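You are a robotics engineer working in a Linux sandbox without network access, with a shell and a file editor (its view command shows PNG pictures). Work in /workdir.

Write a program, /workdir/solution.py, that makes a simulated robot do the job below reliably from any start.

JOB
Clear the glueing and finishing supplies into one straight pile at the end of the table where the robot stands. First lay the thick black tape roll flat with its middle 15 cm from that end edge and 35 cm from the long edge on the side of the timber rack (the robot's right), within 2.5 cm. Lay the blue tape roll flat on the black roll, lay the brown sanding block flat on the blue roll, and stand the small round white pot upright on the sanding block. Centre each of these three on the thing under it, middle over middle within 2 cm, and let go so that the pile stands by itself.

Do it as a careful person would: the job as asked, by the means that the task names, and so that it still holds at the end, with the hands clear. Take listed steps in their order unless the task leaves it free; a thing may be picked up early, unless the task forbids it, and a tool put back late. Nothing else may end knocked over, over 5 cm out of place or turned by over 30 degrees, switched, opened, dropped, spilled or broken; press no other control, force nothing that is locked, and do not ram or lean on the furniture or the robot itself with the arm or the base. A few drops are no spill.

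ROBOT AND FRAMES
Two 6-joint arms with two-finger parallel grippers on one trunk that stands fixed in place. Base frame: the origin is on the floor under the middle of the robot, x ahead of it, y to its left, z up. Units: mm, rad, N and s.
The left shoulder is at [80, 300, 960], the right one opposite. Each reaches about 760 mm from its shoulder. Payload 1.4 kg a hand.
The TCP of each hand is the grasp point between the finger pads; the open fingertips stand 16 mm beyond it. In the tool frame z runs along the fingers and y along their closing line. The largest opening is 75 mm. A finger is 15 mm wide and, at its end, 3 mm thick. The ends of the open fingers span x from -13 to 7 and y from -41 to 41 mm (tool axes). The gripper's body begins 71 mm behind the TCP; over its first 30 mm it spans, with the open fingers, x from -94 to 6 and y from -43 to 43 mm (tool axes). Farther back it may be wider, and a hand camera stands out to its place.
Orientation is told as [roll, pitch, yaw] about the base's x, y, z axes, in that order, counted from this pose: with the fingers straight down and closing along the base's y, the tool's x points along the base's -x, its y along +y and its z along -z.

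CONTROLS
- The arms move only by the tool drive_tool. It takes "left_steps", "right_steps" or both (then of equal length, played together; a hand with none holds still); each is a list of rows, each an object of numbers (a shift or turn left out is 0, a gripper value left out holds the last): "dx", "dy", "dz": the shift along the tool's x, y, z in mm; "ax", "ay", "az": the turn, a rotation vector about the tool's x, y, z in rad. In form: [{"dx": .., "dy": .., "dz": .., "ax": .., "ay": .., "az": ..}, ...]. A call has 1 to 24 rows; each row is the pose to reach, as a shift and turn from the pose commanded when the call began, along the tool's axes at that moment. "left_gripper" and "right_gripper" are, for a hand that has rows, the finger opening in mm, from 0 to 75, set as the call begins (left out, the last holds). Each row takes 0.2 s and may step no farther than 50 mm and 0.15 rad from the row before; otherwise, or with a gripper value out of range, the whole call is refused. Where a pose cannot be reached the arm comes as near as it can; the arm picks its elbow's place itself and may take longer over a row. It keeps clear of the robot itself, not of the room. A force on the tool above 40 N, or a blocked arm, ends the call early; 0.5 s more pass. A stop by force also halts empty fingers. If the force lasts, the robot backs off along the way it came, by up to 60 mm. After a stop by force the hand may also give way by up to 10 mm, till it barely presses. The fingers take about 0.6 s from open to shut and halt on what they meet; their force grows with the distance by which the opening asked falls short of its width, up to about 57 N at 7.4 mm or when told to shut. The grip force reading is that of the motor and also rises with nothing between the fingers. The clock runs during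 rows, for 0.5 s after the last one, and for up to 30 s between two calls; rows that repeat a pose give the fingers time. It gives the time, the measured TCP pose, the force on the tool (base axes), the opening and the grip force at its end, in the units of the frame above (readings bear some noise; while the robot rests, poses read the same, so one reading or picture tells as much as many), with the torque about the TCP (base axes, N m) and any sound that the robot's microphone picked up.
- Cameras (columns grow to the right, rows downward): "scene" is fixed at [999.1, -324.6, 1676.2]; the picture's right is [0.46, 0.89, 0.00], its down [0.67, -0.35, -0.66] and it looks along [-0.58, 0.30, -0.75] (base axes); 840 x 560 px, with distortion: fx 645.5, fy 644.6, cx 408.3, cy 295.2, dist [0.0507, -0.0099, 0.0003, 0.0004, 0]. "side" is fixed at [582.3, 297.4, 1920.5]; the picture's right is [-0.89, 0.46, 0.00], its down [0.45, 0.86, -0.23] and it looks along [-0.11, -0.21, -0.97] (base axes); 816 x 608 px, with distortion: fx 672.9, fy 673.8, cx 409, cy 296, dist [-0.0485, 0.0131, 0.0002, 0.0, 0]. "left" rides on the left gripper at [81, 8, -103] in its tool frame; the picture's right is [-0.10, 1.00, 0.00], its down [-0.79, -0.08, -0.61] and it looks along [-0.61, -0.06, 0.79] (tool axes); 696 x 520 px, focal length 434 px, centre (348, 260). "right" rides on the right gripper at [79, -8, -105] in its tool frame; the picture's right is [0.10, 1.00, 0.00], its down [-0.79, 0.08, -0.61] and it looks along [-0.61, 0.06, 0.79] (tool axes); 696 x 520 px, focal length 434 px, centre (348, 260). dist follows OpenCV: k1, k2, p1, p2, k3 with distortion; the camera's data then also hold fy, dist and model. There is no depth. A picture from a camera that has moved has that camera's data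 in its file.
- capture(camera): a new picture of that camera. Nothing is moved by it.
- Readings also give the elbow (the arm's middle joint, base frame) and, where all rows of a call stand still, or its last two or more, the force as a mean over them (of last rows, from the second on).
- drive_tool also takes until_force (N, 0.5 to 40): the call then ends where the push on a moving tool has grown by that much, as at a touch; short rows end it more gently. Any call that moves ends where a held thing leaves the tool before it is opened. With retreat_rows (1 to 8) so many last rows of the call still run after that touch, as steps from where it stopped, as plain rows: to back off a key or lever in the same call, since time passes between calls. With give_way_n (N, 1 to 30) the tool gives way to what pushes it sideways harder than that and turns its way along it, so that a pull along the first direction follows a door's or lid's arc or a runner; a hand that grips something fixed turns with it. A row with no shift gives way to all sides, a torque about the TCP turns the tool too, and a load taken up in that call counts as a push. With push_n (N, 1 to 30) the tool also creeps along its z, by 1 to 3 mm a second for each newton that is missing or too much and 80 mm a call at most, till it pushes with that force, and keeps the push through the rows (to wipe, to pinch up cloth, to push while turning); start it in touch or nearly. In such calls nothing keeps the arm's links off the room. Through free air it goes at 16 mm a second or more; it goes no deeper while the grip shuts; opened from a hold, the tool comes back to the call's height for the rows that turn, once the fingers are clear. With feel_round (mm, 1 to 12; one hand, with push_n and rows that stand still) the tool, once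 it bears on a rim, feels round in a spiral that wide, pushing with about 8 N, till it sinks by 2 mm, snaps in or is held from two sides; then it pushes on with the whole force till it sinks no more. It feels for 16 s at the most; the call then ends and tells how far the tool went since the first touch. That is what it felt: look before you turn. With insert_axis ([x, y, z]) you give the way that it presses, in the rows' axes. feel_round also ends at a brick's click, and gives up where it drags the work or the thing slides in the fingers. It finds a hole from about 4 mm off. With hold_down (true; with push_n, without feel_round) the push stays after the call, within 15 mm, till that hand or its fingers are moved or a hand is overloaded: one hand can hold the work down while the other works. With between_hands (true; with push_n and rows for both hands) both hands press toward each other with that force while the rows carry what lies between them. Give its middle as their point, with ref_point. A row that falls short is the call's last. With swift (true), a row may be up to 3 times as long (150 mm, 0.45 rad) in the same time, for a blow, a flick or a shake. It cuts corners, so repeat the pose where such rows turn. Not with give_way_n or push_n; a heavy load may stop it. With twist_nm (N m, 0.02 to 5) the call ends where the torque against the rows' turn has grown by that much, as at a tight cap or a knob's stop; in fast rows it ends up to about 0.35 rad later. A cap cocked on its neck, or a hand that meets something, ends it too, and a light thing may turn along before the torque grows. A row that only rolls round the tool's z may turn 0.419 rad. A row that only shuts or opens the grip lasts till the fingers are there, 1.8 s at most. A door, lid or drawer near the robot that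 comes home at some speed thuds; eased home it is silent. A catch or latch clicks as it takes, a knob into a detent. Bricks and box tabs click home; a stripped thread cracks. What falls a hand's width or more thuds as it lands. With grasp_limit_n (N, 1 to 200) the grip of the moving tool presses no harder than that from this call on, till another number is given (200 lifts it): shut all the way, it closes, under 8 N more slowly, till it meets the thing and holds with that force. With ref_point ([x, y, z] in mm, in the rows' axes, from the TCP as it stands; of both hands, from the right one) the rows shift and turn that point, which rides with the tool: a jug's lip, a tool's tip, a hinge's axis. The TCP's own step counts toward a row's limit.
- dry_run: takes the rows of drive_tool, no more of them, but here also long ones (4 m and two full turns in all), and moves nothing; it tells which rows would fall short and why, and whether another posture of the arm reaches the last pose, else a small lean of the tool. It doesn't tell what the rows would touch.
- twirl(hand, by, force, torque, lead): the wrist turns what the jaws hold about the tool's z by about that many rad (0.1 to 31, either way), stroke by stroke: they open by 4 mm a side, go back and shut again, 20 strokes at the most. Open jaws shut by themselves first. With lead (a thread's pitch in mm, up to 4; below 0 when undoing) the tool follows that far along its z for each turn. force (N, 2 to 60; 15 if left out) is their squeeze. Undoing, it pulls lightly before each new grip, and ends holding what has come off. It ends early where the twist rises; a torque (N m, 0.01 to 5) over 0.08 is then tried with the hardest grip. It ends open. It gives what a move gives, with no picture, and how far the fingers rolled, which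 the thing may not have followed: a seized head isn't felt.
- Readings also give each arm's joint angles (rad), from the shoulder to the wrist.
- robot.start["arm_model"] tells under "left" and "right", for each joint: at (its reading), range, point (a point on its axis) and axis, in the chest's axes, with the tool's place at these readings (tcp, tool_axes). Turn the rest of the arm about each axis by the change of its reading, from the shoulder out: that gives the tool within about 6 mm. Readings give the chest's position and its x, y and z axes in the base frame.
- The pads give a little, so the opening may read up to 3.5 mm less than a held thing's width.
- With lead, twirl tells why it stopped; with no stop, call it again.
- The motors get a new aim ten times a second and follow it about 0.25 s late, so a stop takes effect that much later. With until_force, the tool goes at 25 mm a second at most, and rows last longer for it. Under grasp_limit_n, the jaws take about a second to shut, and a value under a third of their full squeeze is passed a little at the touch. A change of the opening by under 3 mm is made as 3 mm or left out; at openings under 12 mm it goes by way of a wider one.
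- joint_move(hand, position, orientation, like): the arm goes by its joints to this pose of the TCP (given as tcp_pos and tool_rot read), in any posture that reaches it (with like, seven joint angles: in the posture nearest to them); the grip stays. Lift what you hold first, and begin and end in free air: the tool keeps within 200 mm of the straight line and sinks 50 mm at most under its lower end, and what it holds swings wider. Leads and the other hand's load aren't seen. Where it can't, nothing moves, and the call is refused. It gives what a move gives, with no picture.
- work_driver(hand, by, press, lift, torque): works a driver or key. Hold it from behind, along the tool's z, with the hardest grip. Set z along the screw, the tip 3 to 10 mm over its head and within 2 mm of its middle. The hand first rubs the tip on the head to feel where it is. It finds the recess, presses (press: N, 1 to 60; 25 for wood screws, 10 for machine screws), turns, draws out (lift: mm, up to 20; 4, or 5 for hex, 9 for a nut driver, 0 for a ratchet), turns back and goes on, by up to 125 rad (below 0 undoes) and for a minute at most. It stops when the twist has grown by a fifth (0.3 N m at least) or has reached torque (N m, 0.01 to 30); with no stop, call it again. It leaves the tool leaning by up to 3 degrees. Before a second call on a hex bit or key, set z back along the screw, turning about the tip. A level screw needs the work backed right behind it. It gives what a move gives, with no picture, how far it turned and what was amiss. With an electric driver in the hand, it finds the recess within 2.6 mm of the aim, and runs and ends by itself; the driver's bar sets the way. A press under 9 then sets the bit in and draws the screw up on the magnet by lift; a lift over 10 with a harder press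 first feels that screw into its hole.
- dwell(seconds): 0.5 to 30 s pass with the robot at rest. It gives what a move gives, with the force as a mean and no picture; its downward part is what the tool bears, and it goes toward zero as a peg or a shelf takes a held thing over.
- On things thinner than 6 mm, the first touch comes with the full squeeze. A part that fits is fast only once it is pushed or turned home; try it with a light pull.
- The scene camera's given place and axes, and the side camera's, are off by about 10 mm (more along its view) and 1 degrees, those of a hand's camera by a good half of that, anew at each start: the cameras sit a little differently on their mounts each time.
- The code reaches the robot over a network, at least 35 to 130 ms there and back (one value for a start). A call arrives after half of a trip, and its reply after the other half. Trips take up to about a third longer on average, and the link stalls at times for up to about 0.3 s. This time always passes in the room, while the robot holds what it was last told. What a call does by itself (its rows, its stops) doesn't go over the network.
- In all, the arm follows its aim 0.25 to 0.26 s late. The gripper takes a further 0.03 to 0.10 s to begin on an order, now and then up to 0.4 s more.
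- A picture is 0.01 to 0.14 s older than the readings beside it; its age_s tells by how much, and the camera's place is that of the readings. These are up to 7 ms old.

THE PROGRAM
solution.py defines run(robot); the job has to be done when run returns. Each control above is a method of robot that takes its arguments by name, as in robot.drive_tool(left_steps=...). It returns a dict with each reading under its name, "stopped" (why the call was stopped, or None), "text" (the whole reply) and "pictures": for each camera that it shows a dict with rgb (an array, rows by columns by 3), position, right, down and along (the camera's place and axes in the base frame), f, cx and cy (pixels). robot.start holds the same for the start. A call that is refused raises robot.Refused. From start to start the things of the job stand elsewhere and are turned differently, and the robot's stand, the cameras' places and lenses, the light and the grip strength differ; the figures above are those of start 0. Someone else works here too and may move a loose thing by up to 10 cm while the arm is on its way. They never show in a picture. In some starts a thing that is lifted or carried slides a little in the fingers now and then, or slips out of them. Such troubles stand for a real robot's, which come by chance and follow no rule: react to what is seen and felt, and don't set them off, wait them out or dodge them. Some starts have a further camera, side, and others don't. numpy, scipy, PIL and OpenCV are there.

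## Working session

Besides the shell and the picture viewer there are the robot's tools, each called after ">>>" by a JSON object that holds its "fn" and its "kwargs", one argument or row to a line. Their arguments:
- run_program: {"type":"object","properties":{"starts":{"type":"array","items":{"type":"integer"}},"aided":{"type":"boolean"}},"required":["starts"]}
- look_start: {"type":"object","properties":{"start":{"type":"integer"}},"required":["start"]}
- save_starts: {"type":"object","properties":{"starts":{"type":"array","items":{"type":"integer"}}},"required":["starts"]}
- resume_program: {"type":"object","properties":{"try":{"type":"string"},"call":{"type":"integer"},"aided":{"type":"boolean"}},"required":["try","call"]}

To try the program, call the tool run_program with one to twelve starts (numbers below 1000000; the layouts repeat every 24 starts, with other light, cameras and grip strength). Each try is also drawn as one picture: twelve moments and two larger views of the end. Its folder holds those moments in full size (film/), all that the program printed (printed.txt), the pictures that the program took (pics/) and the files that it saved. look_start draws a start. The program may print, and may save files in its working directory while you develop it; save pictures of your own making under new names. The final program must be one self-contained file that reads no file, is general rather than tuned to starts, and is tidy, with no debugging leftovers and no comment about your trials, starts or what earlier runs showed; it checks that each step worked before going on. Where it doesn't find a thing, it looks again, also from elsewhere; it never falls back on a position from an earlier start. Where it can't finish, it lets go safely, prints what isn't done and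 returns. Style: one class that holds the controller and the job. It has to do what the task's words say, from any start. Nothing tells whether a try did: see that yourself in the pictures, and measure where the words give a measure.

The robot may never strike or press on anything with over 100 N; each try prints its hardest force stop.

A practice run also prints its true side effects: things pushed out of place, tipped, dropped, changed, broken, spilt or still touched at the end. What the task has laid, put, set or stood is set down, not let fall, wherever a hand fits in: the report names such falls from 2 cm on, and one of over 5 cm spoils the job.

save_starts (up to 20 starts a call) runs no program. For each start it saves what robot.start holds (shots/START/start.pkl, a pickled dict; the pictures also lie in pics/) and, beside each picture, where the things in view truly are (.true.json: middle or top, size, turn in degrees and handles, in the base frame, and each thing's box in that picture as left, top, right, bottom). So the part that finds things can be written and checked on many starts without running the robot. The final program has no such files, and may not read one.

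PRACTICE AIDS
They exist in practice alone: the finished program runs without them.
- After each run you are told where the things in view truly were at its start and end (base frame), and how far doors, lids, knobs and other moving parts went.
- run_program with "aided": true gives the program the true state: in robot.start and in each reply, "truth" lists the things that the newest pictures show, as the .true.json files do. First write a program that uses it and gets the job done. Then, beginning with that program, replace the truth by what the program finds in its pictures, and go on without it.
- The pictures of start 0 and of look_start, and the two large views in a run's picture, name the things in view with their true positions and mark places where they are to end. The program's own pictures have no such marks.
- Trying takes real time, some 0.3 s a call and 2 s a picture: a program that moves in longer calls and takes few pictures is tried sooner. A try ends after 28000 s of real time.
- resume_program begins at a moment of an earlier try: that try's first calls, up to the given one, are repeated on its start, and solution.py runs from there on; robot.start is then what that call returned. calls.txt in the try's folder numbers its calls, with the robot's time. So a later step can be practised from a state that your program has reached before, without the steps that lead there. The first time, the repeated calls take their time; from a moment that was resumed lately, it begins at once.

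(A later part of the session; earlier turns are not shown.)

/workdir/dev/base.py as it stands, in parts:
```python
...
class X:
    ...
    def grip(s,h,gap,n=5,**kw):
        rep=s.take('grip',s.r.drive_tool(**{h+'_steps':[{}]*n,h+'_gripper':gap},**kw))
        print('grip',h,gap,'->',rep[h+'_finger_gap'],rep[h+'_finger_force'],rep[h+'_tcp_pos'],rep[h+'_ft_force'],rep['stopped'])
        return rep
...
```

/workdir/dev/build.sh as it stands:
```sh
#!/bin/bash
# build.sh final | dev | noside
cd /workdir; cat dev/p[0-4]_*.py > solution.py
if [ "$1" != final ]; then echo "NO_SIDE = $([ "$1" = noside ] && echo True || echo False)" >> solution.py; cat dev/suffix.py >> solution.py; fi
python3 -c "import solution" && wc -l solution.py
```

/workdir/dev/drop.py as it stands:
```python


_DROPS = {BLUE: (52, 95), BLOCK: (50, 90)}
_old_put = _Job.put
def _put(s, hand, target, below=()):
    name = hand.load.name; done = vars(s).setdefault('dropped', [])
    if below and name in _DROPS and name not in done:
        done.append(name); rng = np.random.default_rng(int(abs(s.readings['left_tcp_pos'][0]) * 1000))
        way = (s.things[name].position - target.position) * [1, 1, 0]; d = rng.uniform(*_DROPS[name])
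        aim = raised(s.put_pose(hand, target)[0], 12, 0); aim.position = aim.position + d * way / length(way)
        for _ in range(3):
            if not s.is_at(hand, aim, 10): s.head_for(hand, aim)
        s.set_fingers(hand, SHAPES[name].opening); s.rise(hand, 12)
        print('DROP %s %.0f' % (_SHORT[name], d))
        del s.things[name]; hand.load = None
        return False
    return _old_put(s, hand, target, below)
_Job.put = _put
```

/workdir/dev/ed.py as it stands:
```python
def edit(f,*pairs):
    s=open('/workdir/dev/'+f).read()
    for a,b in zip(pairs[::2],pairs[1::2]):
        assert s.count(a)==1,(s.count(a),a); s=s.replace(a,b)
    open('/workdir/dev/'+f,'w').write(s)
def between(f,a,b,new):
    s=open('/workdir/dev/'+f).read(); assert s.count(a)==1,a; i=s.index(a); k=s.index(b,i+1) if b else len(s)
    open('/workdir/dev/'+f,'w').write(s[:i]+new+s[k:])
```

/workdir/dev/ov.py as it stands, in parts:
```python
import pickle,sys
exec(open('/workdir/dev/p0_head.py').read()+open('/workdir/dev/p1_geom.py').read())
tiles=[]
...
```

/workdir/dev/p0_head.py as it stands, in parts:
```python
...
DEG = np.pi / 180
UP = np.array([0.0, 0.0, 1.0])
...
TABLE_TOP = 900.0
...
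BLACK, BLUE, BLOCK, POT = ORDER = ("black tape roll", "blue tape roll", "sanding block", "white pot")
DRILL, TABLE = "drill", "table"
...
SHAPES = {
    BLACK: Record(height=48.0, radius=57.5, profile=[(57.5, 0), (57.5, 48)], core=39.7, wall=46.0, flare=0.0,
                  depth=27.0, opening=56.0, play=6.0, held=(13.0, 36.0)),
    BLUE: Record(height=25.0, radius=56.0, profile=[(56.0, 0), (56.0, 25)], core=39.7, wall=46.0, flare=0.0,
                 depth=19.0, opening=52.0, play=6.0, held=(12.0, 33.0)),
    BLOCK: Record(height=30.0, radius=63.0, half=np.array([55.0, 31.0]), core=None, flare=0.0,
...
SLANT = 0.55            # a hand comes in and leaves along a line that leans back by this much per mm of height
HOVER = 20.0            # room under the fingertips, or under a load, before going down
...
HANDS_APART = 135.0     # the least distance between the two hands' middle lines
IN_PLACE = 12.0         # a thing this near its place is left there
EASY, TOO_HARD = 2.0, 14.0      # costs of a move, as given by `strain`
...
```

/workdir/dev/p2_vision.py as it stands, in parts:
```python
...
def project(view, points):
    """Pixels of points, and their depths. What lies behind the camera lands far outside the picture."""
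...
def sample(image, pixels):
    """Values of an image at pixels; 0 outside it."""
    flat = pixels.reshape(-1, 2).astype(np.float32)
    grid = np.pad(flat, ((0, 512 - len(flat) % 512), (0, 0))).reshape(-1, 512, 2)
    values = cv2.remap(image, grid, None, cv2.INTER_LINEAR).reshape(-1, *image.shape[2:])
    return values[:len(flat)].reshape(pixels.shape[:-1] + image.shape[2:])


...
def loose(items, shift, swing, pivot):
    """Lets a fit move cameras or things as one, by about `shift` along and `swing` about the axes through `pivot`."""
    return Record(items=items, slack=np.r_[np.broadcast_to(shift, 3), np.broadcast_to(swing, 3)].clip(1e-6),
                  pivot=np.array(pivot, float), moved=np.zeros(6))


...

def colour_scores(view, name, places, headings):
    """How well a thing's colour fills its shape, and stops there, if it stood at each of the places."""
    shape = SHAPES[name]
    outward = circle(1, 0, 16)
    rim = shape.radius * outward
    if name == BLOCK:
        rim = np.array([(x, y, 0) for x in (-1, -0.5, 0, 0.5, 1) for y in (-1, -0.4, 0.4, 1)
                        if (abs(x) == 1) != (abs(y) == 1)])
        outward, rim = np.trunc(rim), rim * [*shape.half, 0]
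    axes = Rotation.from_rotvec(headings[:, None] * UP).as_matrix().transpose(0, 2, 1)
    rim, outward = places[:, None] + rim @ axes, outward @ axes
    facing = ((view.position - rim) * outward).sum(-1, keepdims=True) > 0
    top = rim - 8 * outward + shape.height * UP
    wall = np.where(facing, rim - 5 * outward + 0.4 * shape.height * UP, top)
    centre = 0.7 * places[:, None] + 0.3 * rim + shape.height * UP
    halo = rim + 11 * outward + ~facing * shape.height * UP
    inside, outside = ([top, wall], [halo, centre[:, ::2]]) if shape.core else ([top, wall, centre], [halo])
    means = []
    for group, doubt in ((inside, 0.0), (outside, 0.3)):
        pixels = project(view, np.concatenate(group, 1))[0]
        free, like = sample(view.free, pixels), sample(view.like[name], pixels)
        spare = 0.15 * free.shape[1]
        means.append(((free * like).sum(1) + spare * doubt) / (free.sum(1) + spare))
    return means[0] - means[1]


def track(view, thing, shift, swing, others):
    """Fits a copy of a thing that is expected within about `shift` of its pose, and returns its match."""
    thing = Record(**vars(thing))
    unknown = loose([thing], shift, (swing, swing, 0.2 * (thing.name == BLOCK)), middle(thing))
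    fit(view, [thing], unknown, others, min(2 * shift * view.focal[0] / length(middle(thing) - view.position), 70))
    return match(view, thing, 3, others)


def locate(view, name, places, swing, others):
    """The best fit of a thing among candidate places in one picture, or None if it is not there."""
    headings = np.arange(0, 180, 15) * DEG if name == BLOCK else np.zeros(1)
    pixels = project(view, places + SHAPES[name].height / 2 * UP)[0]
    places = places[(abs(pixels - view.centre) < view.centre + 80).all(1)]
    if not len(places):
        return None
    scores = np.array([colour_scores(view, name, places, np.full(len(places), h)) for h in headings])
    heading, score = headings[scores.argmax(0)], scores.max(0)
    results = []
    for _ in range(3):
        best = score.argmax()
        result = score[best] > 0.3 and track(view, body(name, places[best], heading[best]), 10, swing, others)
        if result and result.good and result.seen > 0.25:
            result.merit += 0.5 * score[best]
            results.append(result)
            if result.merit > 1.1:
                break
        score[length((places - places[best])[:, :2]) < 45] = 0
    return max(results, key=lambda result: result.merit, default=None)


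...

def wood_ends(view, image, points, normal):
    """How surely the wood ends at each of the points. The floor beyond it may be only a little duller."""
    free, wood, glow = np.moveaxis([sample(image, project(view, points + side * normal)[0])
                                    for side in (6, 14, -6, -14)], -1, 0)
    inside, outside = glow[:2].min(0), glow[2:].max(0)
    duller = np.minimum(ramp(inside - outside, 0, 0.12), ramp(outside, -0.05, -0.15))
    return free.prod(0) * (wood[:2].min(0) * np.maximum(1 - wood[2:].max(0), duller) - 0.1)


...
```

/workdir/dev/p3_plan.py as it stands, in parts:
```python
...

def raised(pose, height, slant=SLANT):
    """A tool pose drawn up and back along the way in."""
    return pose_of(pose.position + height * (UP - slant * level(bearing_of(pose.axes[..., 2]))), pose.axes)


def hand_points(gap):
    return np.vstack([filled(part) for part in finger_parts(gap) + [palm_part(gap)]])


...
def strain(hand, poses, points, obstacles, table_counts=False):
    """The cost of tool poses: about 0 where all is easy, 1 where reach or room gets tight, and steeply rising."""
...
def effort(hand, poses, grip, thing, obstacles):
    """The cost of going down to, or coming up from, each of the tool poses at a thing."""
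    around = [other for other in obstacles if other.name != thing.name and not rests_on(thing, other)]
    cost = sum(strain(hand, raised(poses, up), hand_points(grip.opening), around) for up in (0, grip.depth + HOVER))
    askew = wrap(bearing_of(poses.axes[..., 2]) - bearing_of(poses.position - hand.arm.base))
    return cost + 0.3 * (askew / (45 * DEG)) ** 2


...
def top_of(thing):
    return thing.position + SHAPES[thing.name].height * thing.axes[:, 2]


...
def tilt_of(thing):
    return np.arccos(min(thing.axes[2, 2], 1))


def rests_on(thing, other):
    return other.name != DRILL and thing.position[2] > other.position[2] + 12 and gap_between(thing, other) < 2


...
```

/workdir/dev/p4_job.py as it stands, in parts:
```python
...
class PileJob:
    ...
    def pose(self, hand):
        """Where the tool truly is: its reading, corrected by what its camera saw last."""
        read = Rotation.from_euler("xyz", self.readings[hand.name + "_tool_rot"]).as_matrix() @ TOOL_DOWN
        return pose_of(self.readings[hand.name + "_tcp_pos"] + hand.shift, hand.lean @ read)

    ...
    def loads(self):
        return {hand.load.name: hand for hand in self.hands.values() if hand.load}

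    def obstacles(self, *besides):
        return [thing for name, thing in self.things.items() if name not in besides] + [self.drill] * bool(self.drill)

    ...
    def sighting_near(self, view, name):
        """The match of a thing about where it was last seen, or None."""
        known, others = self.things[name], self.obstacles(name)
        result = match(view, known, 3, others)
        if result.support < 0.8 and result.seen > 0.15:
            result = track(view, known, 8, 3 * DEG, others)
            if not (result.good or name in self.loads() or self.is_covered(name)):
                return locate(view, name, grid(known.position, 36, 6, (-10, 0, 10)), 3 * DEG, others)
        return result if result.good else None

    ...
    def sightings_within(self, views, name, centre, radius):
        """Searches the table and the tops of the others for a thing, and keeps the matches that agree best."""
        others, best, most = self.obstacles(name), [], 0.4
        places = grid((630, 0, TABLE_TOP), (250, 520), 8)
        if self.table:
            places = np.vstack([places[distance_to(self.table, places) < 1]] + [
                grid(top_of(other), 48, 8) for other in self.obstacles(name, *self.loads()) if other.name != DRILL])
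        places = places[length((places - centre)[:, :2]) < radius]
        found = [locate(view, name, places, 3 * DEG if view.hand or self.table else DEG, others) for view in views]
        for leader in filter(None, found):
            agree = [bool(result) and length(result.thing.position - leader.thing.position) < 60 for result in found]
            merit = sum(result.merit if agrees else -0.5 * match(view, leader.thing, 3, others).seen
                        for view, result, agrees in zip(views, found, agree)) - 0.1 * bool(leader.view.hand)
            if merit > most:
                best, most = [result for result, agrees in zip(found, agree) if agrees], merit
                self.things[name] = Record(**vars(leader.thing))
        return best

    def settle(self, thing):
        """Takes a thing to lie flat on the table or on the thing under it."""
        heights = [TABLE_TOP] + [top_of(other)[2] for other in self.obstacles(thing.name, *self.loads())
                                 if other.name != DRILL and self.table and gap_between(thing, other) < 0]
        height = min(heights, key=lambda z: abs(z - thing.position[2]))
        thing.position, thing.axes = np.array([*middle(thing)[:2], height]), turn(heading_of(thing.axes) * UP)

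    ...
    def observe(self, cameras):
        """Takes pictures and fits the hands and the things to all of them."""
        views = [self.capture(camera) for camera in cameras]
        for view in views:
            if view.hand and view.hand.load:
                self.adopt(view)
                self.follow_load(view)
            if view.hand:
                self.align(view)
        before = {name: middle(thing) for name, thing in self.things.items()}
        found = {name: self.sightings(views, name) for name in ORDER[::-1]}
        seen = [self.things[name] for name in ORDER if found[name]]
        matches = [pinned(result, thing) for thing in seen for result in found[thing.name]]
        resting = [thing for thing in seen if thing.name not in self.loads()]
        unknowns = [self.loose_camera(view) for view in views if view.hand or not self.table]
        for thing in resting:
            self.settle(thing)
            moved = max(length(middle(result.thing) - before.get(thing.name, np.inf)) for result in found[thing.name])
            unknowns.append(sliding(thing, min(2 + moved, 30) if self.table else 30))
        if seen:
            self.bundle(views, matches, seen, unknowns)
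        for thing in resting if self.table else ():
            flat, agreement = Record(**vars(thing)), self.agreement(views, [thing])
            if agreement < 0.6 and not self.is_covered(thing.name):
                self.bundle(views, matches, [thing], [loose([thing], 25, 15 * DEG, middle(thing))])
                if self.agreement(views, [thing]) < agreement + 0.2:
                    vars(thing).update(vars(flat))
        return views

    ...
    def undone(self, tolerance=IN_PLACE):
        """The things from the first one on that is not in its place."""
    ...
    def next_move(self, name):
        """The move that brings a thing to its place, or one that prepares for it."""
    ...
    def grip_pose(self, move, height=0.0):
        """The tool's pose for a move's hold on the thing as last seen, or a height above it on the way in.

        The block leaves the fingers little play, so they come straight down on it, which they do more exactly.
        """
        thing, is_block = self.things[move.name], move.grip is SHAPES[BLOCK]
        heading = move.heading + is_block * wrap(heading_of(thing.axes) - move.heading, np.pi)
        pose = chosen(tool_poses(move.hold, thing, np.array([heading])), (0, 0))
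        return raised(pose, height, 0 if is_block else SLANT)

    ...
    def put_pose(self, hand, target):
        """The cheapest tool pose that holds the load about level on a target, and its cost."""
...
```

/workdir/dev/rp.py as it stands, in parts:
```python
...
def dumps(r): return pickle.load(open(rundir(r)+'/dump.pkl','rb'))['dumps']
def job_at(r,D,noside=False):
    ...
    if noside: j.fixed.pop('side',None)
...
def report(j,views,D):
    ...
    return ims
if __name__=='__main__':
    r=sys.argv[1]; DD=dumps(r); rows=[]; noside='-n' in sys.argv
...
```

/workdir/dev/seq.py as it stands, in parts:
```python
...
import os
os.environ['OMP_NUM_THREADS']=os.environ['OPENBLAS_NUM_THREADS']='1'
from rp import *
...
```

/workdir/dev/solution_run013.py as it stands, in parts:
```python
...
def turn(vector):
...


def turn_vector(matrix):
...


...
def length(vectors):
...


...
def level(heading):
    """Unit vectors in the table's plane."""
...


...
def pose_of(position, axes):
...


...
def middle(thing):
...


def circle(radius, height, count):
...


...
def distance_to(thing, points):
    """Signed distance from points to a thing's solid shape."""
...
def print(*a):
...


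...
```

View /tmp/a.png

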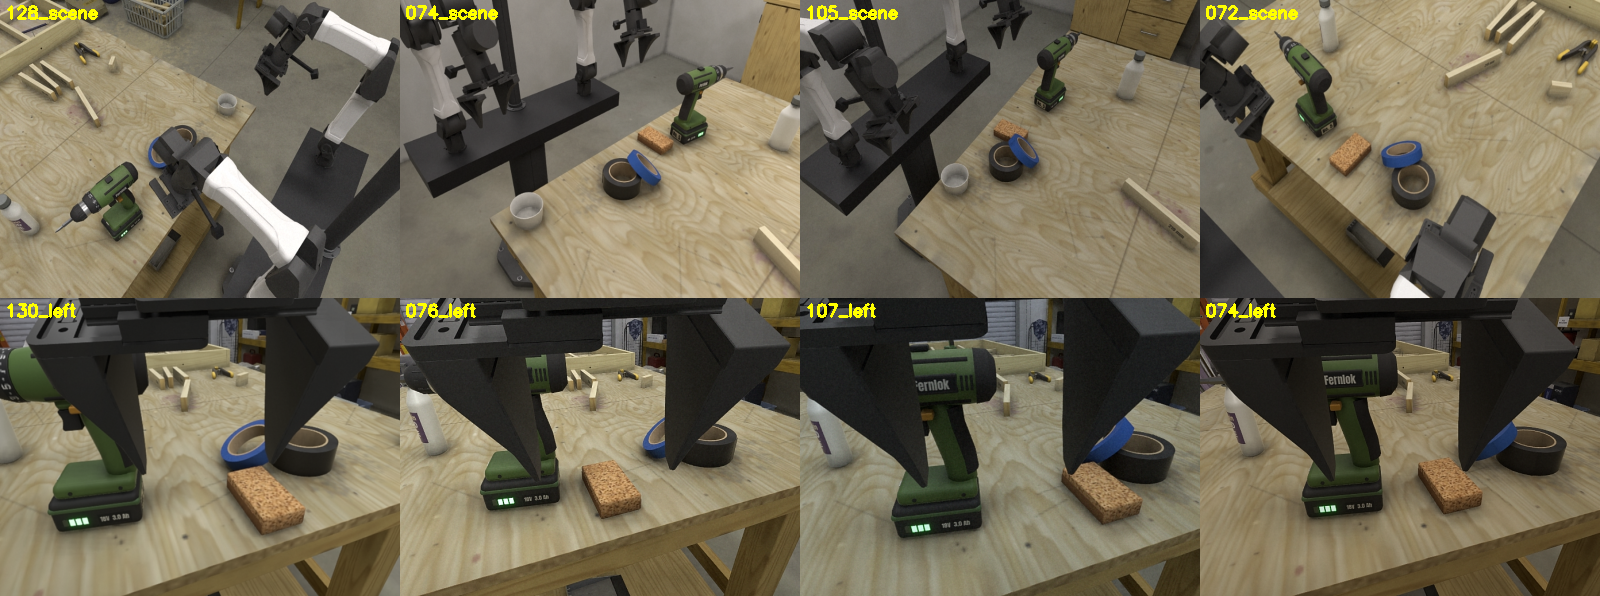

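```bash
cd /workdir/dev && mkdir -p old/c7 && cp p[0-4]_*.py old/c7/ && python3 - <<'E'
from ed import *
between('p2_vision.py','def colour_scores(','def track(','''def colour_scores(view, name, places, axes):
    """How well a thing's colour fills its shape, and stops there, if it had each of the poses."""
    shape = SHAPES[name]
    outward = circle(1, 0, 16)
    rim = shape.radius * outward
    if name == BLOCK:
        rim = np.array([(x, y, 0) for x in (-1, -0.5, 0, 0.5, 1) for y in (-1, -0.4, 0.4, 1)
                        if (abs(x) == 1) != (abs(y) == 1)])
        outward, rim = np.trunc(rim), rim * [*shape.half, 0]
    rim, outward = places[:, None] + rim @ axes.transpose(0, 2, 1), outward @ axes.transpose(0, 2, 1)
    facing = ((view.position - rim) * outward).sum(-1, keepdims=True) > 0
    upward = shape.height * axes[:, None, :, 2]
    top = rim - 8 * outward + upward
    wall = np.where(facing, rim - 5 * outward + 0.4 * upward, top)
    centre = 0.7 * places[:, None] + 0.3 * rim + upward
    halo = rim + 11 * outward + ~facing * upward
    inside, outside = ([top, wall], [halo, centre[:, ::2]]) if shape.core else ([top, wall, centre], [halo])
    means = []
    for group, doubt in ((inside, 0.0), (outside, 0.3)):
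        pixels = project(view, np.concatenate(group, 1))[0]
        free, like = sample(view.free, pixels), sample(view.like[name], pixels)
        spare = 0.15 * free.shape[1]
        means.append(((free * like).sum(1) + spare * doubt) / (free.sum(1) + spare))
    return means[0] - means[1]


''')
between('p2_vision.py','def locate(view','def wood_ends(','''def locate(view, name, guesses, swing, others):
    """The best fit of a thing among guessed poses in one picture, or None if it is not there."""
    spins = turn(np.arange(0, 180, 15 if name == BLOCK else 180)[:, None] * DEG * UP)
    pixels = project(view, guesses[:, :3] + SHAPES[name].height / 2 * UP)[0]
    guesses = guesses[(abs(pixels - view.centre) < view.centre + 80).all(1)]
    if not len(guesses):
        return None
    places, axes = guesses[:, :3], turn(guesses[:, 3:])
    scores = np.array([colour_scores(view, name, places, axes @ spin) for spin in spins])
    axes, score = axes @ spins[scores.argmax(0)], scores.max(0) - 0.1 * (axes[:, 2, 2] < np.cos(LEANING))
    results = []
    for _ in range(3):
        best = score.argmax()
        guess = Record(name=name, position=places[best], axes=axes[best])
        result = score[best] > 0.3 and track(view, guess, 10, swing, others)
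        if result and result.good and result.seen > 0.25:
            result.merit += 0.5 * score[best]
            results.append(result)
            if result.merit > 1.1:
                break
        score[length((places - places[best])[:, :2]) < 45] = 0
    return max(results, key=lambda result: result.merit, default=None)


def grid(centre, half, step, heights=(0,)):
    """Candidate places round a centre."""
    xs, ys = (np.arange(-(h // step), h // step + 1) * step for h in np.broadcast_to(half, 2))
    return np.array(centre, float) + np.stack(np.meshgrid(xs, ys, np.array(heights, float)), -1).reshape(-1, 3)


def guesses_at(places, turns=(0, 0, 0)):
    """Guessed poses, as rows of a place and a rotation vector."""
    return np.hstack(np.broadcast_arrays(places, turns))


def guesses_against(other, name):
    """Guessed poses of a roll that has one side on the table and the other side on another thing."""
    bearings, tilts, reaches = np.reshape(np.meshgrid(np.arange(0, 360, 10) * DEG, np.arange(18, 49, 10) * DEG,
                                                      np.arange(40, 131, 9)), (3, -1, 1))
    places = [*other.position[:2], TABLE_TOP] + reaches * level(bearings[:, 0])
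    return guesses_at(places + SHAPES[name].radius * np.sin(tilts) * UP, tilts * level(bearings[:, 0] + np.pi / 2))


''')
edit('p0_head.py','IN_PLACE = 12.0 ','LEANING = 12 * DEG      # a thing that seems tilted by less is first taken to lie flat\nIN_PLACE = 12.0 ')
edit('p3_plan.py','''def raised(pose, height, slant=SLANT):
    """A tool pose drawn up and back along the way in."""
    return pose_of(pose.position + height * (UP - slant''','''def raised(pose, height, up=UP, slant=SLANT):
    """A tool pose drawn up and back along the way in."""
    return pose_of(pose.position + height * (up - slant''',
'''    around = [other for other in obstacles if other.name != thing.name and not rests_on(thing, other)]
    cost = sum(strain(hand, raised(poses, up), hand_points(grip.opening), around) for up in (0, grip.depth + HOVER))
''','''    leans = tilt_of(thing) > LEANING
    around = [other for other in obstacles if other.name != thing.name and (leans or not rests_on(thing, other))]
    cost = sum(strain(hand, raised(poses, height, thing.axes[:, 2]), hand_points(grip.opening), around, leans)
               for height in (0, grip.depth + HOVER))
''')
edit('p4_job.py','''                return locate(view, name, grid(known.position, 36, 6, (-10, 0, 10)), 3 * DEG, others)
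''','''                guesses = guesses_at(grid(known.position, 36, 6, (-10, 0, 10)), turn_vector(known.axes))
                return locate(view, name, guesses, 3 * DEG, others)
''',
'''        """Searches the table and the tops of the others for a thing, and keeps the matches that agree best."""
        others, best, most = self.obstacles(name), [], 0.4
        places = grid((630, 0, TABLE_TOP), (250, 520), 8)
        if self.table:
            places = np.vstack([places[distance_to(self.table, places) < 1]] + [
                grid(top_of(other), 48, 8) for other in self.obstacles(name, *self.loads()) if other.name != DRILL])
        places = places[length((places - centre)[:, :2]) < radius]
        found = [locate(view, name, places, 3 * DEG if view.hand or self.table else DEG, others) for view in views]
''','''        """Searches on the table and on the others for a thing, and keeps the matches that agree best."""
        others, best, most = self.obstacles(name), [], 0.4
        guesses = guesses_at(grid((630, 0, TABLE_TOP), (250, 520), 8))
        if self.table:
            guesses = [guesses[distance_to(self.table, guesses[:, :3]) < 1]]
            for other in self.obstacles(name, *self.loads()):
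                if other.name != DRILL:
                    guesses.append(guesses_at(grid(top_of(other), 48, 8)))
                if SHAPES[name].core and name not in self.things:
                    guesses.append(guesses_against(other, name))
            guesses = np.vstack(guesses)
        guesses = guesses[length((guesses[:, :3] - centre)[:, :2]) < radius]
        found = [locate(view, name, guesses, 3 * DEG if view.hand or self.table else DEG, others) for view in views]
''',
'''        for thing in resting:
            self.settle(thing)
            moved''','''        for thing in resting:
            if all(tilt_of(result.thing) > LEANING for result in found[thing.name]):
                unknowns.append(loose([thing], 15, 8 * DEG, middle(thing)))
                continue
            self.settle(thing)
            moved''',
'return raised(pose, height, 0 if is_block else SLANT)','return raised(pose, height, thing.axes[:, 2], 0 if is_block else SLANT)')
edit('drop.py','raised(s.put_pose(hand, target)[0], 12, 0)','raised(s.put_pose(hand, target)[0], 12, UP, 0)')
E
./build.sh final; cat lib.py | head -40
cat > t30.py <<'E'
import os
os.environ['OMP_NUM_THREADS']='1'
from rp import *
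from multiprocessing import Pool
def one(a):
    r,k,ns=a; D=dumps(r)[k]; j,cams=job_at(r,D,ns); t=time.process_time(); views=j.observe(cams); D['names']=ORDER
    out='%s obs%d %s cpu %.1f '%(r,k,cams,time.process_time()-t)+report(j,views,D)
    if BLUE in j.things and len(j.things)==4:
        m=j.next_move(j.undone()[0]); out+='\n  MOVE %s %s cost %.1f -> %s heading %.0f hold %s pose %s closing %s fingers %s'%(m.name,m.hand and m.hand.name,m.cost,m.target.position,m.heading/DEG,m.hold.position,m.pose.position,m.pose.axes[:,1],m.pose.axes[:,2]) if m.hand else ' none'
    return out
if __name__=='__main__':
    for o in Pool().imap(one,[('21:83',15,0),('21:85',16,0),('21:86',23,0),('21:88',16,0)]): print(o)
E
python3 t30.py
```

```text
1457 solution.py
import pickle,sys,json,glob,os,time
for _f in sorted(glob.glob('/workdir/dev/p[0-4]_*.py')): exec(compile(open(_f).read(),_f,'exec'))
DBG=[]
NAMES={BLACK:'duct tape',BLUE:'masking tape',BLOCK:'sanding block',POT:'glue pot'}
STARTS=sorted(int(p.split('/')[-2]) for p in glob.glob('/workdir/shots/*/start.pkl'))
def load(s):
    d=pickle.load(open(f'/workdir/shots/{s}/start.pkl','rb')); th={}
    for f in glob.glob(f'/workdir/shots/{s}/pics/*.true.json'):
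        for t in json.load(open(f))['things']: th[t['name']]=t
    return d,truth_bodies(th)
def truth_bodies(th):
    T={n:body(n,[*th[m]['centre'][:2],th[m]['foot_top_z'][0]],th[m]['yaw']*DEG*(n==BLOCK)) for n,m in NAMES.items() if m in th}
    if 'number 5 battery pack' in th: b=th['number 5 battery pack']; T[DRILL]=body(DRILL,[*b['centre'][:2],900],b['yaw']*DEG)
    if 'near table end' in th: e=th['near table end']['top']; T[TABLE]=body(TABLE,[e[0]-140,e[1]-450,900])
    return T
def toolpose(d,h): return pose_of(d[h+'_tcp_pos'],Rotation.from_euler('xyz',d[h+'_tool_rot']).as_matrix()@TOOL_DOWN)
def campose(p): return pose_of(p['position'],np.array([p['right'],p['down'],p['along']]).T)
def fixedview(d,c):
    p=d['pictures'][c]; v=view_of(p,campose(p))
    for h in HANDS:
        t=toolpose(d,h); arm=arm_dimensions(d['arm_model'][h],np.array(d['chest position']))
        _,B,r=posture(arm,t.position[None],t.axes[None])
        mask_out(v,[t.position+q@t.axes.T for q in finger_parts(75)+[palm_part(75)]],B[0],r)
    v.wood=table_tone(v); v.like=likeness(v); return v
def draw(v,ms,k=1):
    im=np.clip(v.rgb*(0.6+0.4*v.free[...,None]),0,255).astype(np.uint8)
    im=cv2.resize(im,None,fx=k,fy=k,interpolation=cv2.INTER_CUBIC)
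    for m in ms:
        if m is None: continue
        for p in m.edges: cv2.circle(im,tuple(((p+.5)*k).astype(int).tolist()),1,(0,255,0),-1)
        pts=outline(v,m.thing)[0]
        for p in project(v,m.thing.position+pts@m.thing.axes.T)[0]: cv2.circle(im,tuple(((p+.5)*k).astype(int).tolist()),1,(255,0,0),-1)
    return im[:,:,::-1].copy()
21:83 obs15 ['scene', 'right', 'left'] cpu 1.3 r lean[0.7 4.  0.6] shift[-11.   10.6  -3.4] l lean[-1.2  3.4  1.8] shift[-11.3  12.3  -5.1]
    black [544.7   6.6 924. ] tilt [-0. -0.] ERR[-8.3 12.6  0. ] true tilt 0 sc 0.97/0.32 ri 0.90/0.61 le 0.88/0.56
    blue [598.6  72.  940.4] tilt [20.4 24.8] ERR[-9.4 12.  -0.6] true tilt 34 sc 1.00/0.26 ri 0.89/0.35 le 1.00/0.53
    block [472.8 165.5 915. ] tilt [0. 0.] ERR[-9.2 12.5 -0. ] true tilt 0 sc 0.00/0.00 ri 1.00/0.31 le 1.00/1.00
    pot [ 495.7 -257.   922.5] tilt [-0. -0.] ERR[-8.3 12.  -0.5] true tilt 0 sc 0.99/1.00 ri 0.99/1.00 le 0.00/0.00
  MOVE blue tape roll left cost 1.5 -> [544.7   6.6 948. ] heading -8 hold [[  0.  -46.   20.5]] pose [595.3  36.2 970.2] closing [ 0.1  0.9 -0.5] fingers [ 0.5 -0.5 -0.7]
21:85 obs16 ['scene', 'right', 'left'] cpu 1.7 r lean[ 0.9 -3.6 -0.8] shift[ -8.9 -10.5   6.4] l lean[ 1.9  2.5 -0.2] shift[-14.5 -14.   -5.3]
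    black [590.5 -19.7 924. ] tilt [ 0. -0.] ERR[-10.5 -11.7   0. ] true tilt 0 sc 0.91/0.82 ri 0.92/0.42 le 0.83/0.46
    blue [616.6  44.8 944.4] tilt [14.4 34.2] ERR[-10.4 -12.2  -0.6] true tilt 40 sc 0.84/1.00 ri 0.71/0.30 le 0.98/0.41
    block [530.6 204.2 915. ] tilt [-0.  0.] ERR[-12.4 -12.8  -0. ] true tilt 0 sc 1.00/1.00 ri 1.00/0.39 le 1.00/1.00
    pot [ 511.4 -293.3  922.5] tilt [ 0. -0.] ERR[ -7.6 -11.3  -0.5] true tilt 0 sc 1.00/1.00 ri 0.97/0.89 le 0.00/0.00
  MOVE blue tape roll left cost 2.0 -> [590.5 -19.7 948. ] heading 40 hold [[ 0.  46.  20.5]] pose [590.8  82.4 934. ] closing [-0.6  0.7 -0.4] fingers [ 0.5 -0.1 -0.9]
21:86 obs23 ['scene', 'right', 'left'] cpu 1.0 r lean[ 1.7  2.3 -3.2] shift[-19.3  11.6  -2.7] l lean[ 3.2 -1.1 -2.5] shift[-17.2   9.   -1.4]
    black [536.6 -44.5 924. ] tilt [-0. -0.] ERR[-17.4  10.5  -0. ] true tilt 0 sc 1.00/0.73 ri 0.75/0.46 le 0.91/0.60
    blue [572.9   3.1 947.4] tilt [23.7 32.2] ERR[-18.1  10.1  -0.6] true tilt 45 sc 1.00/1.00 ri 0.84/0.24 le 1.00/0.25
    block [483.3  71.5 915. ] tilt [0. 0.] ERR[-17.7   9.5   0. ] true tilt 0 sc 0.98/0.76 ri 1.00/0.79 le 1.00/0.86
    pot [ 438.5 -186.7  922.5] tilt [-0. -0.] ERR[-17.5  11.3  -0.5] true tilt 0 sc 0.94/1.00 ri 0.97/1.00 le 0.00/0.00
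  MOVE blue tape roll left cost 3.3 -> [536.6 -44.5 948. ] heading -24 hold [[  0.  -46.   21.1]] pose [558.9 -20.  985.6] closing [ 0.4  0.6 -0.7] fingers [ 0.4 -0.8 -0.5]
21:88 obs16 ['scene', 'right', 'left'] cpu 1.3 r lean[-1.4  1.3 -3.8] shift[-10.1   1.4   0.4] l lean[0.2 1.9 0.5] shift[ 2.1  6.2 -4.1]
    black [549.3 -58.1 924. ] tilt [-0. -0.] ERR[-3.7  0.9  0. ] true tilt 0 sc 0.90/0.87 ri 0.99/0.62 le 0.95/0.79
    blue [591.2  11.9 941.2] tilt [17.3 27.9] ERR[-2.8 -0.1  0.2] true tilt 35 sc 1.00/1.00 ri 0.79/0.35 le 1.00/0.22
    block [514.9 136.  915. ] tilt [ 0. -0.] ERR[-0.1  2.  -0. ] true tilt 0 sc 1.00/1.00 ri 1.00/0.66 le 1.00/0.91
    pot [ 478.8 -249.3  922.5] tilt [-0. -0.] ERR[-7.2  1.7 -0.5] true tilt 0 sc 0.00/0.00 ri 0.97/1.00 le 0.00/0.00
  MOVE blue tape roll left cost 2.0 -> [549.3 -58.1 948. ] heading 0 hold [[  0.  -46.   20.1]] pose [593.1 -23.9 971. ] closing [ 0.   0.9 -0.5] fingers [ 0.6 -0.4 -0.7]
```

```bash
cd /workdir/dev && ./build.sh noside && sed -i 's/^_DROPS = .*/_DROPS = {BLUE: (55, 95)}/' drop.py && cat drop.py >> ../solution.py && cd .. && python3 -c "import solution" && echo ok
```

```text
1556 solution.py
ok
```

>>> {"fn": "run_program", "kwargs": {
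  "starts": [83,85,86,88,84,87],
  "aided": true
}}

```text
start 83: the program ran to its end; ended at 207 s after 161 calls; force stops 0; side effects: none; picture: runs/022_start83/film.png
truly, at the start (base frame, mm): duct tape middle [631.0, -116.0, 924.0], turned 52.0 degrees; near table end top [540.0, 90.0, 900.0], turned -90.0 degrees; masking tape middle [664.0, 180.0, 912.0], turned -108.0 degrees; sanding block middle [482.0, 153.0, 915.0], turned 0.0 degrees; glue pot middle [504.0, -269.0, 923.0], turned -135.0 degrees; number 5 battery pack middle [539.0, 346.0, 925.0], turned 80.0 degrees; cordless screwdriver middle [536.0, 329.0, 1039.0], turned 80.0 degrees; cordless screwdriver trigger middle [541.0, 355.0, 1046.0], slid to -0.0 (shut 0.0, open 8.0); cordless screwdriver direction switch middle [533.0, 339.0, 1065.0], slid to 5.0 (shut -5.0, open 5.0); cordless screwdriver clutch ring middle [549.0, 400.0, 1098.0], turned to 270.0 degrees (shut 0.0, open 270.0); cordless screwdriver gear switch middle [538.0, 338.0, 1130.0], slid to 0.0 (shut 0.0, open 11.0); cordless screwdriver chuck middle [555.0, 437.0, 1098.0], turned to 0.0 degrees (shut 0.0, open 360.0)
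truly, at the end (base frame, mm): duct tape middle [554.0, -18.0, 924.0], turned 59.0 degrees; near table end top [540.0, 90.0, 900.0], turned -90.0 degrees; masking tape middle [556.0, -20.0, 960.0], turned -155.0 degrees; sanding block middle [557.0, -22.0, 988.0], turned -25.0 degrees; glue pot middle [559.0, -19.0, 1026.0], turned -125.0 degrees; cordless screwdriver direction switch middle [533.0, 339.0, 1065.0], slid to 5.0 (shut -5.0, open 5.0); cordless screwdriver middle [536.0, 329.0, 1039.0], turned 80.0 degrees; cordless screwdriver gear switch middle [538.0, 338.0, 1130.0], slid to 0.0 (shut 0.0, open 11.0); cordless screwdriver trigger middle [541.0, 355.0, 1046.0], slid to -0.0 (shut 0.0, open 8.0); cordless screwdriver clutch ring middle [549.0, 400.0, 1098.0], turned to 270.0 degrees (shut 0.0, open 270.0); number 5 battery pack middle [539.0, 346.0, 925.0], turned 80.0 degrees; cordless screwdriver chuck middle [555.0, 437.0, 1098.0], turned to 0.0 degrees (shut 0.0, open 360.0)
truly, parts that move: cordless screwdriver trigger slides from 0 (shut) to 8 (open) mm: -0 at the start, -0 to -0 on the way, -0 at the end; cordless screwdriver direction switch slides from -5 (shut) to 5 (open) mm: 5 at the start, 5 to 5 on the way, 5 at the end; cordless screwdriver clutch ring turns from 0 (shut) to 270 (open) degrees: 270 at the start, 270 to 270 on the way, 270 at the end; cordless screwdriver gear switch slides from 0 (shut) to 11 (open) mm: 0 at the start, 0 to 0 on the way, 0 at the end; cordless screwdriver chuck turns from 0 (shut) to 360 (open) degrees: 0 at the start, 0 to 0 on the way, 0 at the end
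black right c0.2; blue left c0.4; DROP blue 57; blue left c2.0; block left c0.3; pot right c0.2; The pile stands.

start 85: the program ran to its end; ended at 208 s after 163 calls; force stops 0; side effects: none; picture: runs/022_start85/film.png
truly, at the start (base frame, mm): duct tape middle [671.0, -221.0, 924.0], turned -72.0 degrees; near table end top [590.0, 90.0, 900.0], turned -90.0 degrees; masking tape middle [683.0, 180.0, 912.0], turned 163.0 degrees; sanding block middle [543.0, 217.0, 915.0], turned 0.0 degrees; glue pot middle [519.0, -282.0, 923.0], turned -170.0 degrees; number 5 battery pack middle [589.0, 346.0, 925.0], turned 80.0 degrees; cordless screwdriver middle [586.0, 329.0, 1039.0], turned 80.0 degrees; cordless screwdriver trigger middle [591.0, 355.0, 1046.0], slid to -0.0 (shut 0.0, open 8.0); cordless screwdriver direction switch middle [583.0, 339.0, 1065.0], slid to 5.0 (shut -5.0, open 5.0); cordless screwdriver clutch ring middle [599.0, 400.0, 1098.0], turned to 270.0 degrees (shut 0.0, open 270.0); cordless screwdriver gear switch middle [588.0, 338.0, 1130.0], slid to 0.0 (shut 0.0, open 11.0); cordless screwdriver chuck middle [605.0, 437.0, 1098.0], turned to 0.0 degrees (shut 0.0, open 360.0)
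truly, at the end (base frame, mm): duct tape middle [601.0, -8.0, 924.0], turned -53.0 degrees; near table end top [590.0, 90.0, 900.0], turned -90.0 degrees; masking tape middle [603.0, -10.0, 960.0], turned 80.0 degrees; sanding block middle [606.0, -12.0, 988.0], turned -33.0 degrees; glue pot middle [608.0, -12.0, 1026.0], turned -150.0 degrees; cordless screwdriver direction switch middle [583.0, 339.0, 1065.0], slid to 5.0 (shut -5.0, open 5.0); cordless screwdriver middle [586.0, 329.0, 1039.0], turned 80.0 degrees; cordless screwdriver gear switch middle [588.0, 338.0, 1130.0], slid to 0.0 (shut 0.0, open 11.0); cordless screwdriver trigger middle [591.0, 355.0, 1046.0], slid to -0.0 (shut 0.0, open 8.0); cordless screwdriver clutch ring middle [599.0, 400.0, 1098.0], turned to 270.0 degrees (shut 0.0, open 270.0); cordless screwdriver chuck middle [605.0, 437.0, 1098.0], turned to 0.0 degrees (shut 0.0, open 360.0); number 5 battery pack middle [589.0, 346.0, 925.0], turned 80.0 degrees
truly, parts that move: cordless screwdriver trigger slides from 0 (shut) to 8 (open) mm: -0 at the start, -0 to -0 on the way, -0 at the end; cordless screwdriver direction switch slides from -5 (shut) to 5 (open) mm: 5 at the start, 5 to 5 on the way, 5 at the end; cordless screwdriver clutch ring turns from 0 (shut) to 270 (open) degrees: 270 at the start, 270 to 270 on the way, 270 at the end; cordless screwdriver gear switch slides from 0 (shut) to 11 (open) mm: 0 at the start, 0 to 0 on the way, 0 at the end; cordless screwdriver chuck turns from 0 (shut) to 360 (open) degrees: 0 at the start, 0 to 0 on the way, 0 at the end
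black right c0.4; blue left c0.5; DROP blue 79; blue left c1.8; block left c0.6; pot right c0.9; The pile stands.

start 86: the program ran to its end; ended at 212 s after 168 calls; force stops 0; side effects: none; picture: runs/022_start86/film.png
truly, at the start (base frame, mm): duct tape middle [650.0, -272.0, 924.0], turned 3.0 degrees; near table end top [540.0, 40.0, 900.0], turned -90.0 degrees; masking tape middle [650.0, 146.0, 912.0], turned -23.0 degrees; sanding block middle [502.0, 61.0, 915.0], turned 0.0 degrees; glue pot middle [456.0, -198.0, 923.0], turned -119.0 degrees; number 5 battery pack middle [539.0, 296.0, 925.0], turned 80.0 degrees; cordless screwdriver middle [536.0, 279.0, 1039.0], turned 80.0 degrees; cordless screwdriver trigger middle [541.0, 305.0, 1046.0], slid to -0.0 (shut 0.0, open 8.0); cordless screwdriver direction switch middle [533.0, 289.0, 1065.0], slid to 5.0 (shut -5.0, open 5.0); cordless screwdriver clutch ring middle [549.0, 350.0, 1098.0], turned to 270.0 degrees (shut 0.0, open 270.0); cordless screwdriver gear switch middle [538.0, 288.0, 1130.0], slid to 0.0 (shut 0.0, open 11.0); cordless screwdriver chuck middle [555.0, 387.0, 1098.0], turned to 0.0 degrees (shut 0.0, open 360.0)
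truly, at the end (base frame, mm): duct tape middle [552.0, -58.0, 924.0], turned 20.0 degrees; near table end top [540.0, 40.0, 900.0], turned -90.0 degrees; masking tape middle [553.0, -60.0, 960.0], turned -69.0 degrees; sanding block middle [557.0, -58.0, 988.0], turned 31.0 degrees; glue pot middle [559.0, -57.0, 1026.0], turned -121.0 degrees; cordless screwdriver direction switch middle [533.0, 289.0, 1065.0], slid to 5.0 (shut -5.0, open 5.0); cordless screwdriver middle [536.0, 279.0, 1039.0], turned 80.0 degrees; cordless screwdriver gear switch middle [538.0, 288.0, 1130.0], slid to 0.0 (shut 0.0, open 11.0); cordless screwdriver trigger middle [541.0, 305.0, 1046.0], slid to -0.0 (shut 0.0, open 8.0); cordless screwdriver clutch ring middle [549.0, 350.0, 1098.0], turned to 270.0 degrees (shut 0.0, open 270.0); cordless screwdriver chuck middle [555.0, 387.0, 1098.0], turned to 0.0 degrees (shut 0.0, open 360.0); number 5 battery pack middle [539.0, 296.0, 925.0], turned 80.0 degrees
truly, parts that move: cordless screwdriver trigger slides from 0 (shut) to 8 (open) mm: -0 at the start, -0 to -0 on the way, -0 at the end; cordless screwdriver direction switch slides from -5 (shut) to 5 (open) mm: 5 at the start, 5 to 5 on the way, 5 at the end; cordless screwdriver clutch ring turns from 0 (shut) to 270 (open) degrees: 270 at the start, 270 to 270 on the way, 270 at the end; cordless screwdriver gear switch slides from 0 (shut) to 11 (open) mm: 0 at the start, 0 to 0 on the way, 0 at the end; cordless screwdriver chuck turns from 0 (shut) to 360 (open) degrees: 0 at the start, 0 to 0 on the way, 0 at the end
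black right c0.2; blue left c0.3; DROP blue 70; blue left c2.6; block right c0.5; pot right c0.2; The pile stands.

start 88: the program ran to its end; ended at 203 s after 164 calls; force stops 0; side effects: none; picture: runs/022_start88/film.png
truly, at the start (base frame, mm): duct tape middle [656.0, -249.0, 924.0], turned -125.0 degrees; near table end top [540.0, 40.0, 900.0], turned -90.0 degrees; masking tape middle [665.0, 123.0, 912.0], turned -76.0 degrees; sanding block middle [515.0, 134.0, 915.0], turned 0.0 degrees; glue pot middle [486.0, -251.0, 923.0], turned 70.0 degrees; number 5 battery pack middle [539.0, 296.0, 925.0], turned 80.0 degrees; cordless screwdriver middle [536.0, 279.0, 1039.0], turned 80.0 degrees; cordless screwdriver direction switch middle [533.0, 289.0, 1065.0], slid to 5.0 (shut -5.0, open 5.0); cordless screwdriver clutch ring middle [549.0, 350.0, 1098.0], turned to 270.0 degrees (shut 0.0, open 270.0); cordless screwdriver gear switch middle [538.0, 288.0, 1130.0], slid to 0.0 (shut 0.0, open 11.0); cordless screwdriver chuck middle [555.0, 387.0, 1098.0], turned to 0.0 degrees (shut 0.0, open 360.0)
truly, at the end (base frame, mm): duct tape middle [551.0, -60.0, 924.0], turned -119.0 degrees; near table end top [540.0, 40.0, 900.0], turned -90.0 degrees; masking tape middle [554.0, -60.0, 960.0], turned -166.0 degrees; sanding block middle [555.0, -63.0, 988.0], turned -31.0 degrees; glue pot middle [558.0, -57.0, 1026.0], turned 74.0 degrees; cordless screwdriver direction switch middle [533.0, 289.0, 1065.0], slid to 5.0 (shut -5.0, open 5.0); cordless screwdriver middle [536.0, 279.0, 1039.0], turned 80.0 degrees; cordless screwdriver gear switch middle [538.0, 288.0, 1130.0], slid to 0.0 (shut 0.0, open 11.0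); cordless screwdriver trigger middle [541.0, 305.0, 1046.0], slid to -0.0 (shut 0.0, open 8.0); cordless screwdriver clutch ring middle [549.0, 350.0, 1098.0], turned to 270.0 degrees (shut 0.0, open 270.0); cordless screwdriver chuck middle [555.0, 387.0, 1098.0], turned to 0.0 degrees (shut 0.0, open 360.0); number 5 battery pack middle [539.0, 296.0, 925.0], turned 80.0 degrees
truly, parts that move: cordless screwdriver direction switch slides from -5 (shut) to 5 (open) mm: 5 at the start, 5 to 5 on the way, 5 at the end; cordless screwdriver clutch ring turns from 0 (shut) to 270 (open) degrees: 270 at the start, 270 to 270 on the way, 270 at the end; cordless screwdriver gear switch slides from 0 (shut) to 11 (open) mm: 0 at the start, 0 to 0 on the way, 0 at the end; cordless screwdriver chuck turns from 0 (shut) to 360 (open) degrees: 0 at the start, 0 to 0 on the way, 0 at the end; cordless screwdriver trigger slides from 0 (shut) to 8 (open) mm: -0 at the start, -0 to -0 on the way, -0 at the end
black right c0.3; blue left c1.8; DROP blue 68; blue left c1.5; block left c0.6; pot right c0.2; The pile stands.

start 84: the program ran to its end; ended at 206 s after 162 calls; force stops 0; side effects: none; picture: runs/022_start84/film.png
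truly, at the start (base frame, mm): duct tape middle [647.0, -140.0, 924.0], turned -19.0 degrees; near table end top [540.0, 40.0, 900.0], turned -90.0 degrees; masking tape middle [650.0, 133.0, 912.0], turned -172.0 degrees; sanding block middle [462.0, 88.0, 915.0], turned 0.0 degrees; glue pot middle [437.0, -259.0, 923.0], turned 179.0 degrees; number 5 battery pack middle [539.0, 296.0, 925.0], turned 80.0 degrees; cordless screwdriver middle [536.0, 279.0, 1039.0], turned 80.0 degrees; cordless screwdriver trigger middle [541.0, 305.0, 1046.0], slid to -0.0 (shut 0.0, open 8.0); cordless screwdriver direction switch middle [533.0, 289.0, 1065.0], slid to 5.0 (shut -5.0, open 5.0); cordless screwdriver clutch ring middle [549.0, 350.0, 1098.0], turned to 270.0 degrees (shut 0.0, open 270.0); cordless screwdriver gear switch middle [538.0, 288.0, 1130.0], slid to 0.0 (shut 0.0, open 11.0); cordless screwdriver chuck middle [555.0, 387.0, 1098.0], turned to 0.0 degrees (shut 0.0, open 360.0)
truly, at the end (base frame, mm): duct tape middle [551.0, -57.0, 924.0], turned -24.0 degrees; near table end top [540.0, 40.0, 900.0], turned -90.0 degrees; masking tape middle [553.0, -59.0, 960.0], turned 133.0 degrees; sanding block middle [556.0, -60.0, 988.0], turned 24.0 degrees; glue pot middle [559.0, -59.0, 1026.0], turned -161.0 degrees; cordless screwdriver direction switch middle [533.0, 289.0, 1065.0], slid to 5.0 (shut -5.0, open 5.0); cordless screwdriver middle [536.0, 279.0, 1039.0], turned 80.0 degrees; cordless screwdriver gear switch middle [538.0, 288.0, 1130.0], slid to 0.0 (shut 0.0, open 11.0); cordless screwdriver trigger middle [541.0, 305.0, 1046.0], slid to -0.0 (shut 0.0, open 8.0); cordless screwdriver clutch ring middle [549.0, 350.0, 1098.0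], turned to 270.0 degrees (shut 0.0, open 270.0); cordless screwdriver chuck middle [555.0, 387.0, 1098.0], turned to 0.0 degrees (shut 0.0, open 360.0); number 5 battery pack middle [539.0, 296.0, 925.0], turned 80.0 degrees
truly, parts that move: cordless screwdriver trigger slides from 0 (shut) to 8 (open) mm: -0 at the start, -0 to -0 on the way, -0 at the end; cordless screwdriver direction switch slides from -5 (shut) to 5 (open) mm: 5 at the start, 5 to 5 on the way, 5 at the end; cordless screwdriver clutch ring turns from 0 (shut) to 270 (open) degrees: 270 at the start, 270 to 270 on the way, 270 at the end; cordless screwdriver gear switch slides from 0 (shut) to 11 (open) mm: 0 at the start, 0 to 0 on the way, 0 at the end; cordless screwdriver chuck turns from 0 (shut) to 360 (open) degrees: 0 at the start, 0 to 0 on the way, 0 at the end
black right c0.2; blue left c0.9; DROP blue 89; blue left c1.8; block right c0.4; pot right c0.2; The pile stands.

start 87: the program ran to its end; ended at 209 s after 167 calls; force stops 0; side effects: none; picture: runs/022_start87/film.png
truly, at the start (base frame, mm): duct tape middle [631.0, -291.0, 924.0], turned -66.0 degrees; near table end top [540.0, -10.0, 900.0], turned -90.0 degrees; masking tape middle [638.0, 46.0, 912.0], turned 93.0 degrees; sanding block middle [510.0, 9.0, 915.0], turned 0.0 degrees; glue pot middle [481.0, -319.0, 923.0], turned 164.0 degrees; number 5 battery pack middle [539.0, 246.0, 925.0], turned 80.0 degrees; cordless screwdriver middle [536.0, 229.0, 1039.0], turned 80.0 degrees; cordless screwdriver direction switch middle [533.0, 239.0, 1065.0], slid to 5.0 (shut -5.0, open 5.0); cordless screwdriver clutch ring middle [549.0, 300.0, 1098.0], turned to 270.0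 degrees (shut 0.0, open 270.0); cordless screwdriver chuck middle [555.0, 337.0, 1098.0], turned to 0.0 degrees (shut 0.0, open 360.0); cordless screwdriver gear switch middle [538.0, 238.0, 1130.0], slid to 0.0 (shut 0.0, open 11.0)
truly, at the end (base frame, mm): duct tape middle [553.0, -109.0, 924.0], turned -34.0 degrees; near table end top [540.0, -10.0, 900.0], turned -90.0 degrees; masking tape middle [553.0, -109.0, 960.0], turned 62.0 degrees; sanding block middle [556.0, -106.0, 988.0], turned 24.0 degrees; glue pot middle [561.0, -104.0, 1026.0], turned -171.0 degrees; cordless screwdriver direction switch middle [533.0, 239.0, 1065.0], slid to 5.0 (shut -5.0, open 5.0); cordless screwdriver gear switch middle [538.0, 238.0, 1130.0], slid to 0.0 (shut 0.0, open 11.0); cordless screwdriver trigger middle [541.0, 255.0, 1046.0], slid to -0.0 (shut 0.0, open 8.0); cordless screwdriver middle [536.0, 229.0, 1039.0], turned 80.0 degrees; cordless screwdriver clutch ring middle [549.0, 300.0, 1098.0], turned to 270.0 degrees (shut 0.0, open 270.0); cordless screwdriver chuck middle [555.0, 337.0, 1098.0], turned to 0.0 degrees (shut 0.0, open 360.0); number 5 battery pack middle [539.0, 246.0, 925.0], turned 80.0 degrees
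truly, parts that move: cordless screwdriver direction switch slides from -5 (shut) to 5 (open) mm: 5 at the start, 5 to 5 on the way, 5 at the end; cordless screwdriver clutch ring turns from 0 (shut) to 270 (open) degrees: 270 at the start, 270 to 270 on the way, 270 at the end; cordless screwdriver chuck turns from 0 (shut) to 360 (open) degrees: 0 at the start, 0 to 0 on the way, 0 at the end; cordless screwdriver gear switch slides from 0 (shut) to 11 (open) mm: 0 at the start, 0 to 0 on the way, 0 at the end; cordless screwdriver trigger slides from 0 (shut) to 8 (open) mm: -0 at the start, -0 to -0 on the way, -0 at the end
black right c0.3; blue left c1.5; DROP blue 88; blue left c1.2; block right c0.5; pot right c0.2; The pile stands.
```

```bash
cd /workdir/dev && ./build.sh final && (time timeout 570 python3 seq.py 020 2>&1 | cut -c1-170 | head -60)
```

```text
1457 solution.py
020:70: 50 obs, 0 bad, cpu 0.8/obs, err 3.2
020:71: 50 obs, 0 bad, cpu 0.8/obs, err 2.2
020:72: 40 obs, 0 bad, cpu 0.8/obs, err 0.9
020:73: 48 obs, 1 bad, cpu 0.9/obs, err 1.5
  obs41  block ri 0.43/0.29
020:74: 39 obs, 0 bad, cpu 0.8/obs, err 0.9
020:75: 40 obs, 2 bad, cpu 0.7/obs, err 2.4
  obs16  black le 0.29/0.45
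  obs17  black le 0.32/0.32
020:76: 47 obs, 0 bad, cpu 0.9/obs, err 0.7
020:77: 44 obs, 2 bad, cpu 0.9/obs, err 1.1
  obs2  black ri 0.05/0.32
  obs28  black le 0.41/0.28
020:78: 41 obs, 1 bad, cpu 0.8/obs, err 1.1
  obs18  black le 0.37/0.26
020:80: 54 obs, 4 bad, cpu 0.8/obs, err 1.7
  obs22  black le 0.44/0.31; blue le 0.39/0.51
  obs27  black le 0.21/0.35
  obs28  black le 0.36/0.34
  obs29  black le 0.17/0.31
020:81: 48 obs, 14 bad, cpu 1.0/obs, err 2.1
  obs8  blue ri 0.15/0.68
  obs14  blue le 0.43/0.57
  obs18  black le 0.23/0.38
  obs19  black le 0.15/0.34
020:82: 44 obs, 7 bad, cpu 0.8/obs, err 2.0
  obs27  block* err[-2.1  1.7 -5.8] tilt 12/2
  obs28  block* err[-0.5  1.8 -7.2] tilt 5/6
  obs29  blue le 0.22/0.44; block* err[-0.4  1.5 -5.2] tilt 1/10
  obs30  blue le 0.34/0.33; block* err[-0.6  1.5 -4.5] tilt 1/9
real	4m5.607s
user	7m50.618s
sys	0m4.699s
```

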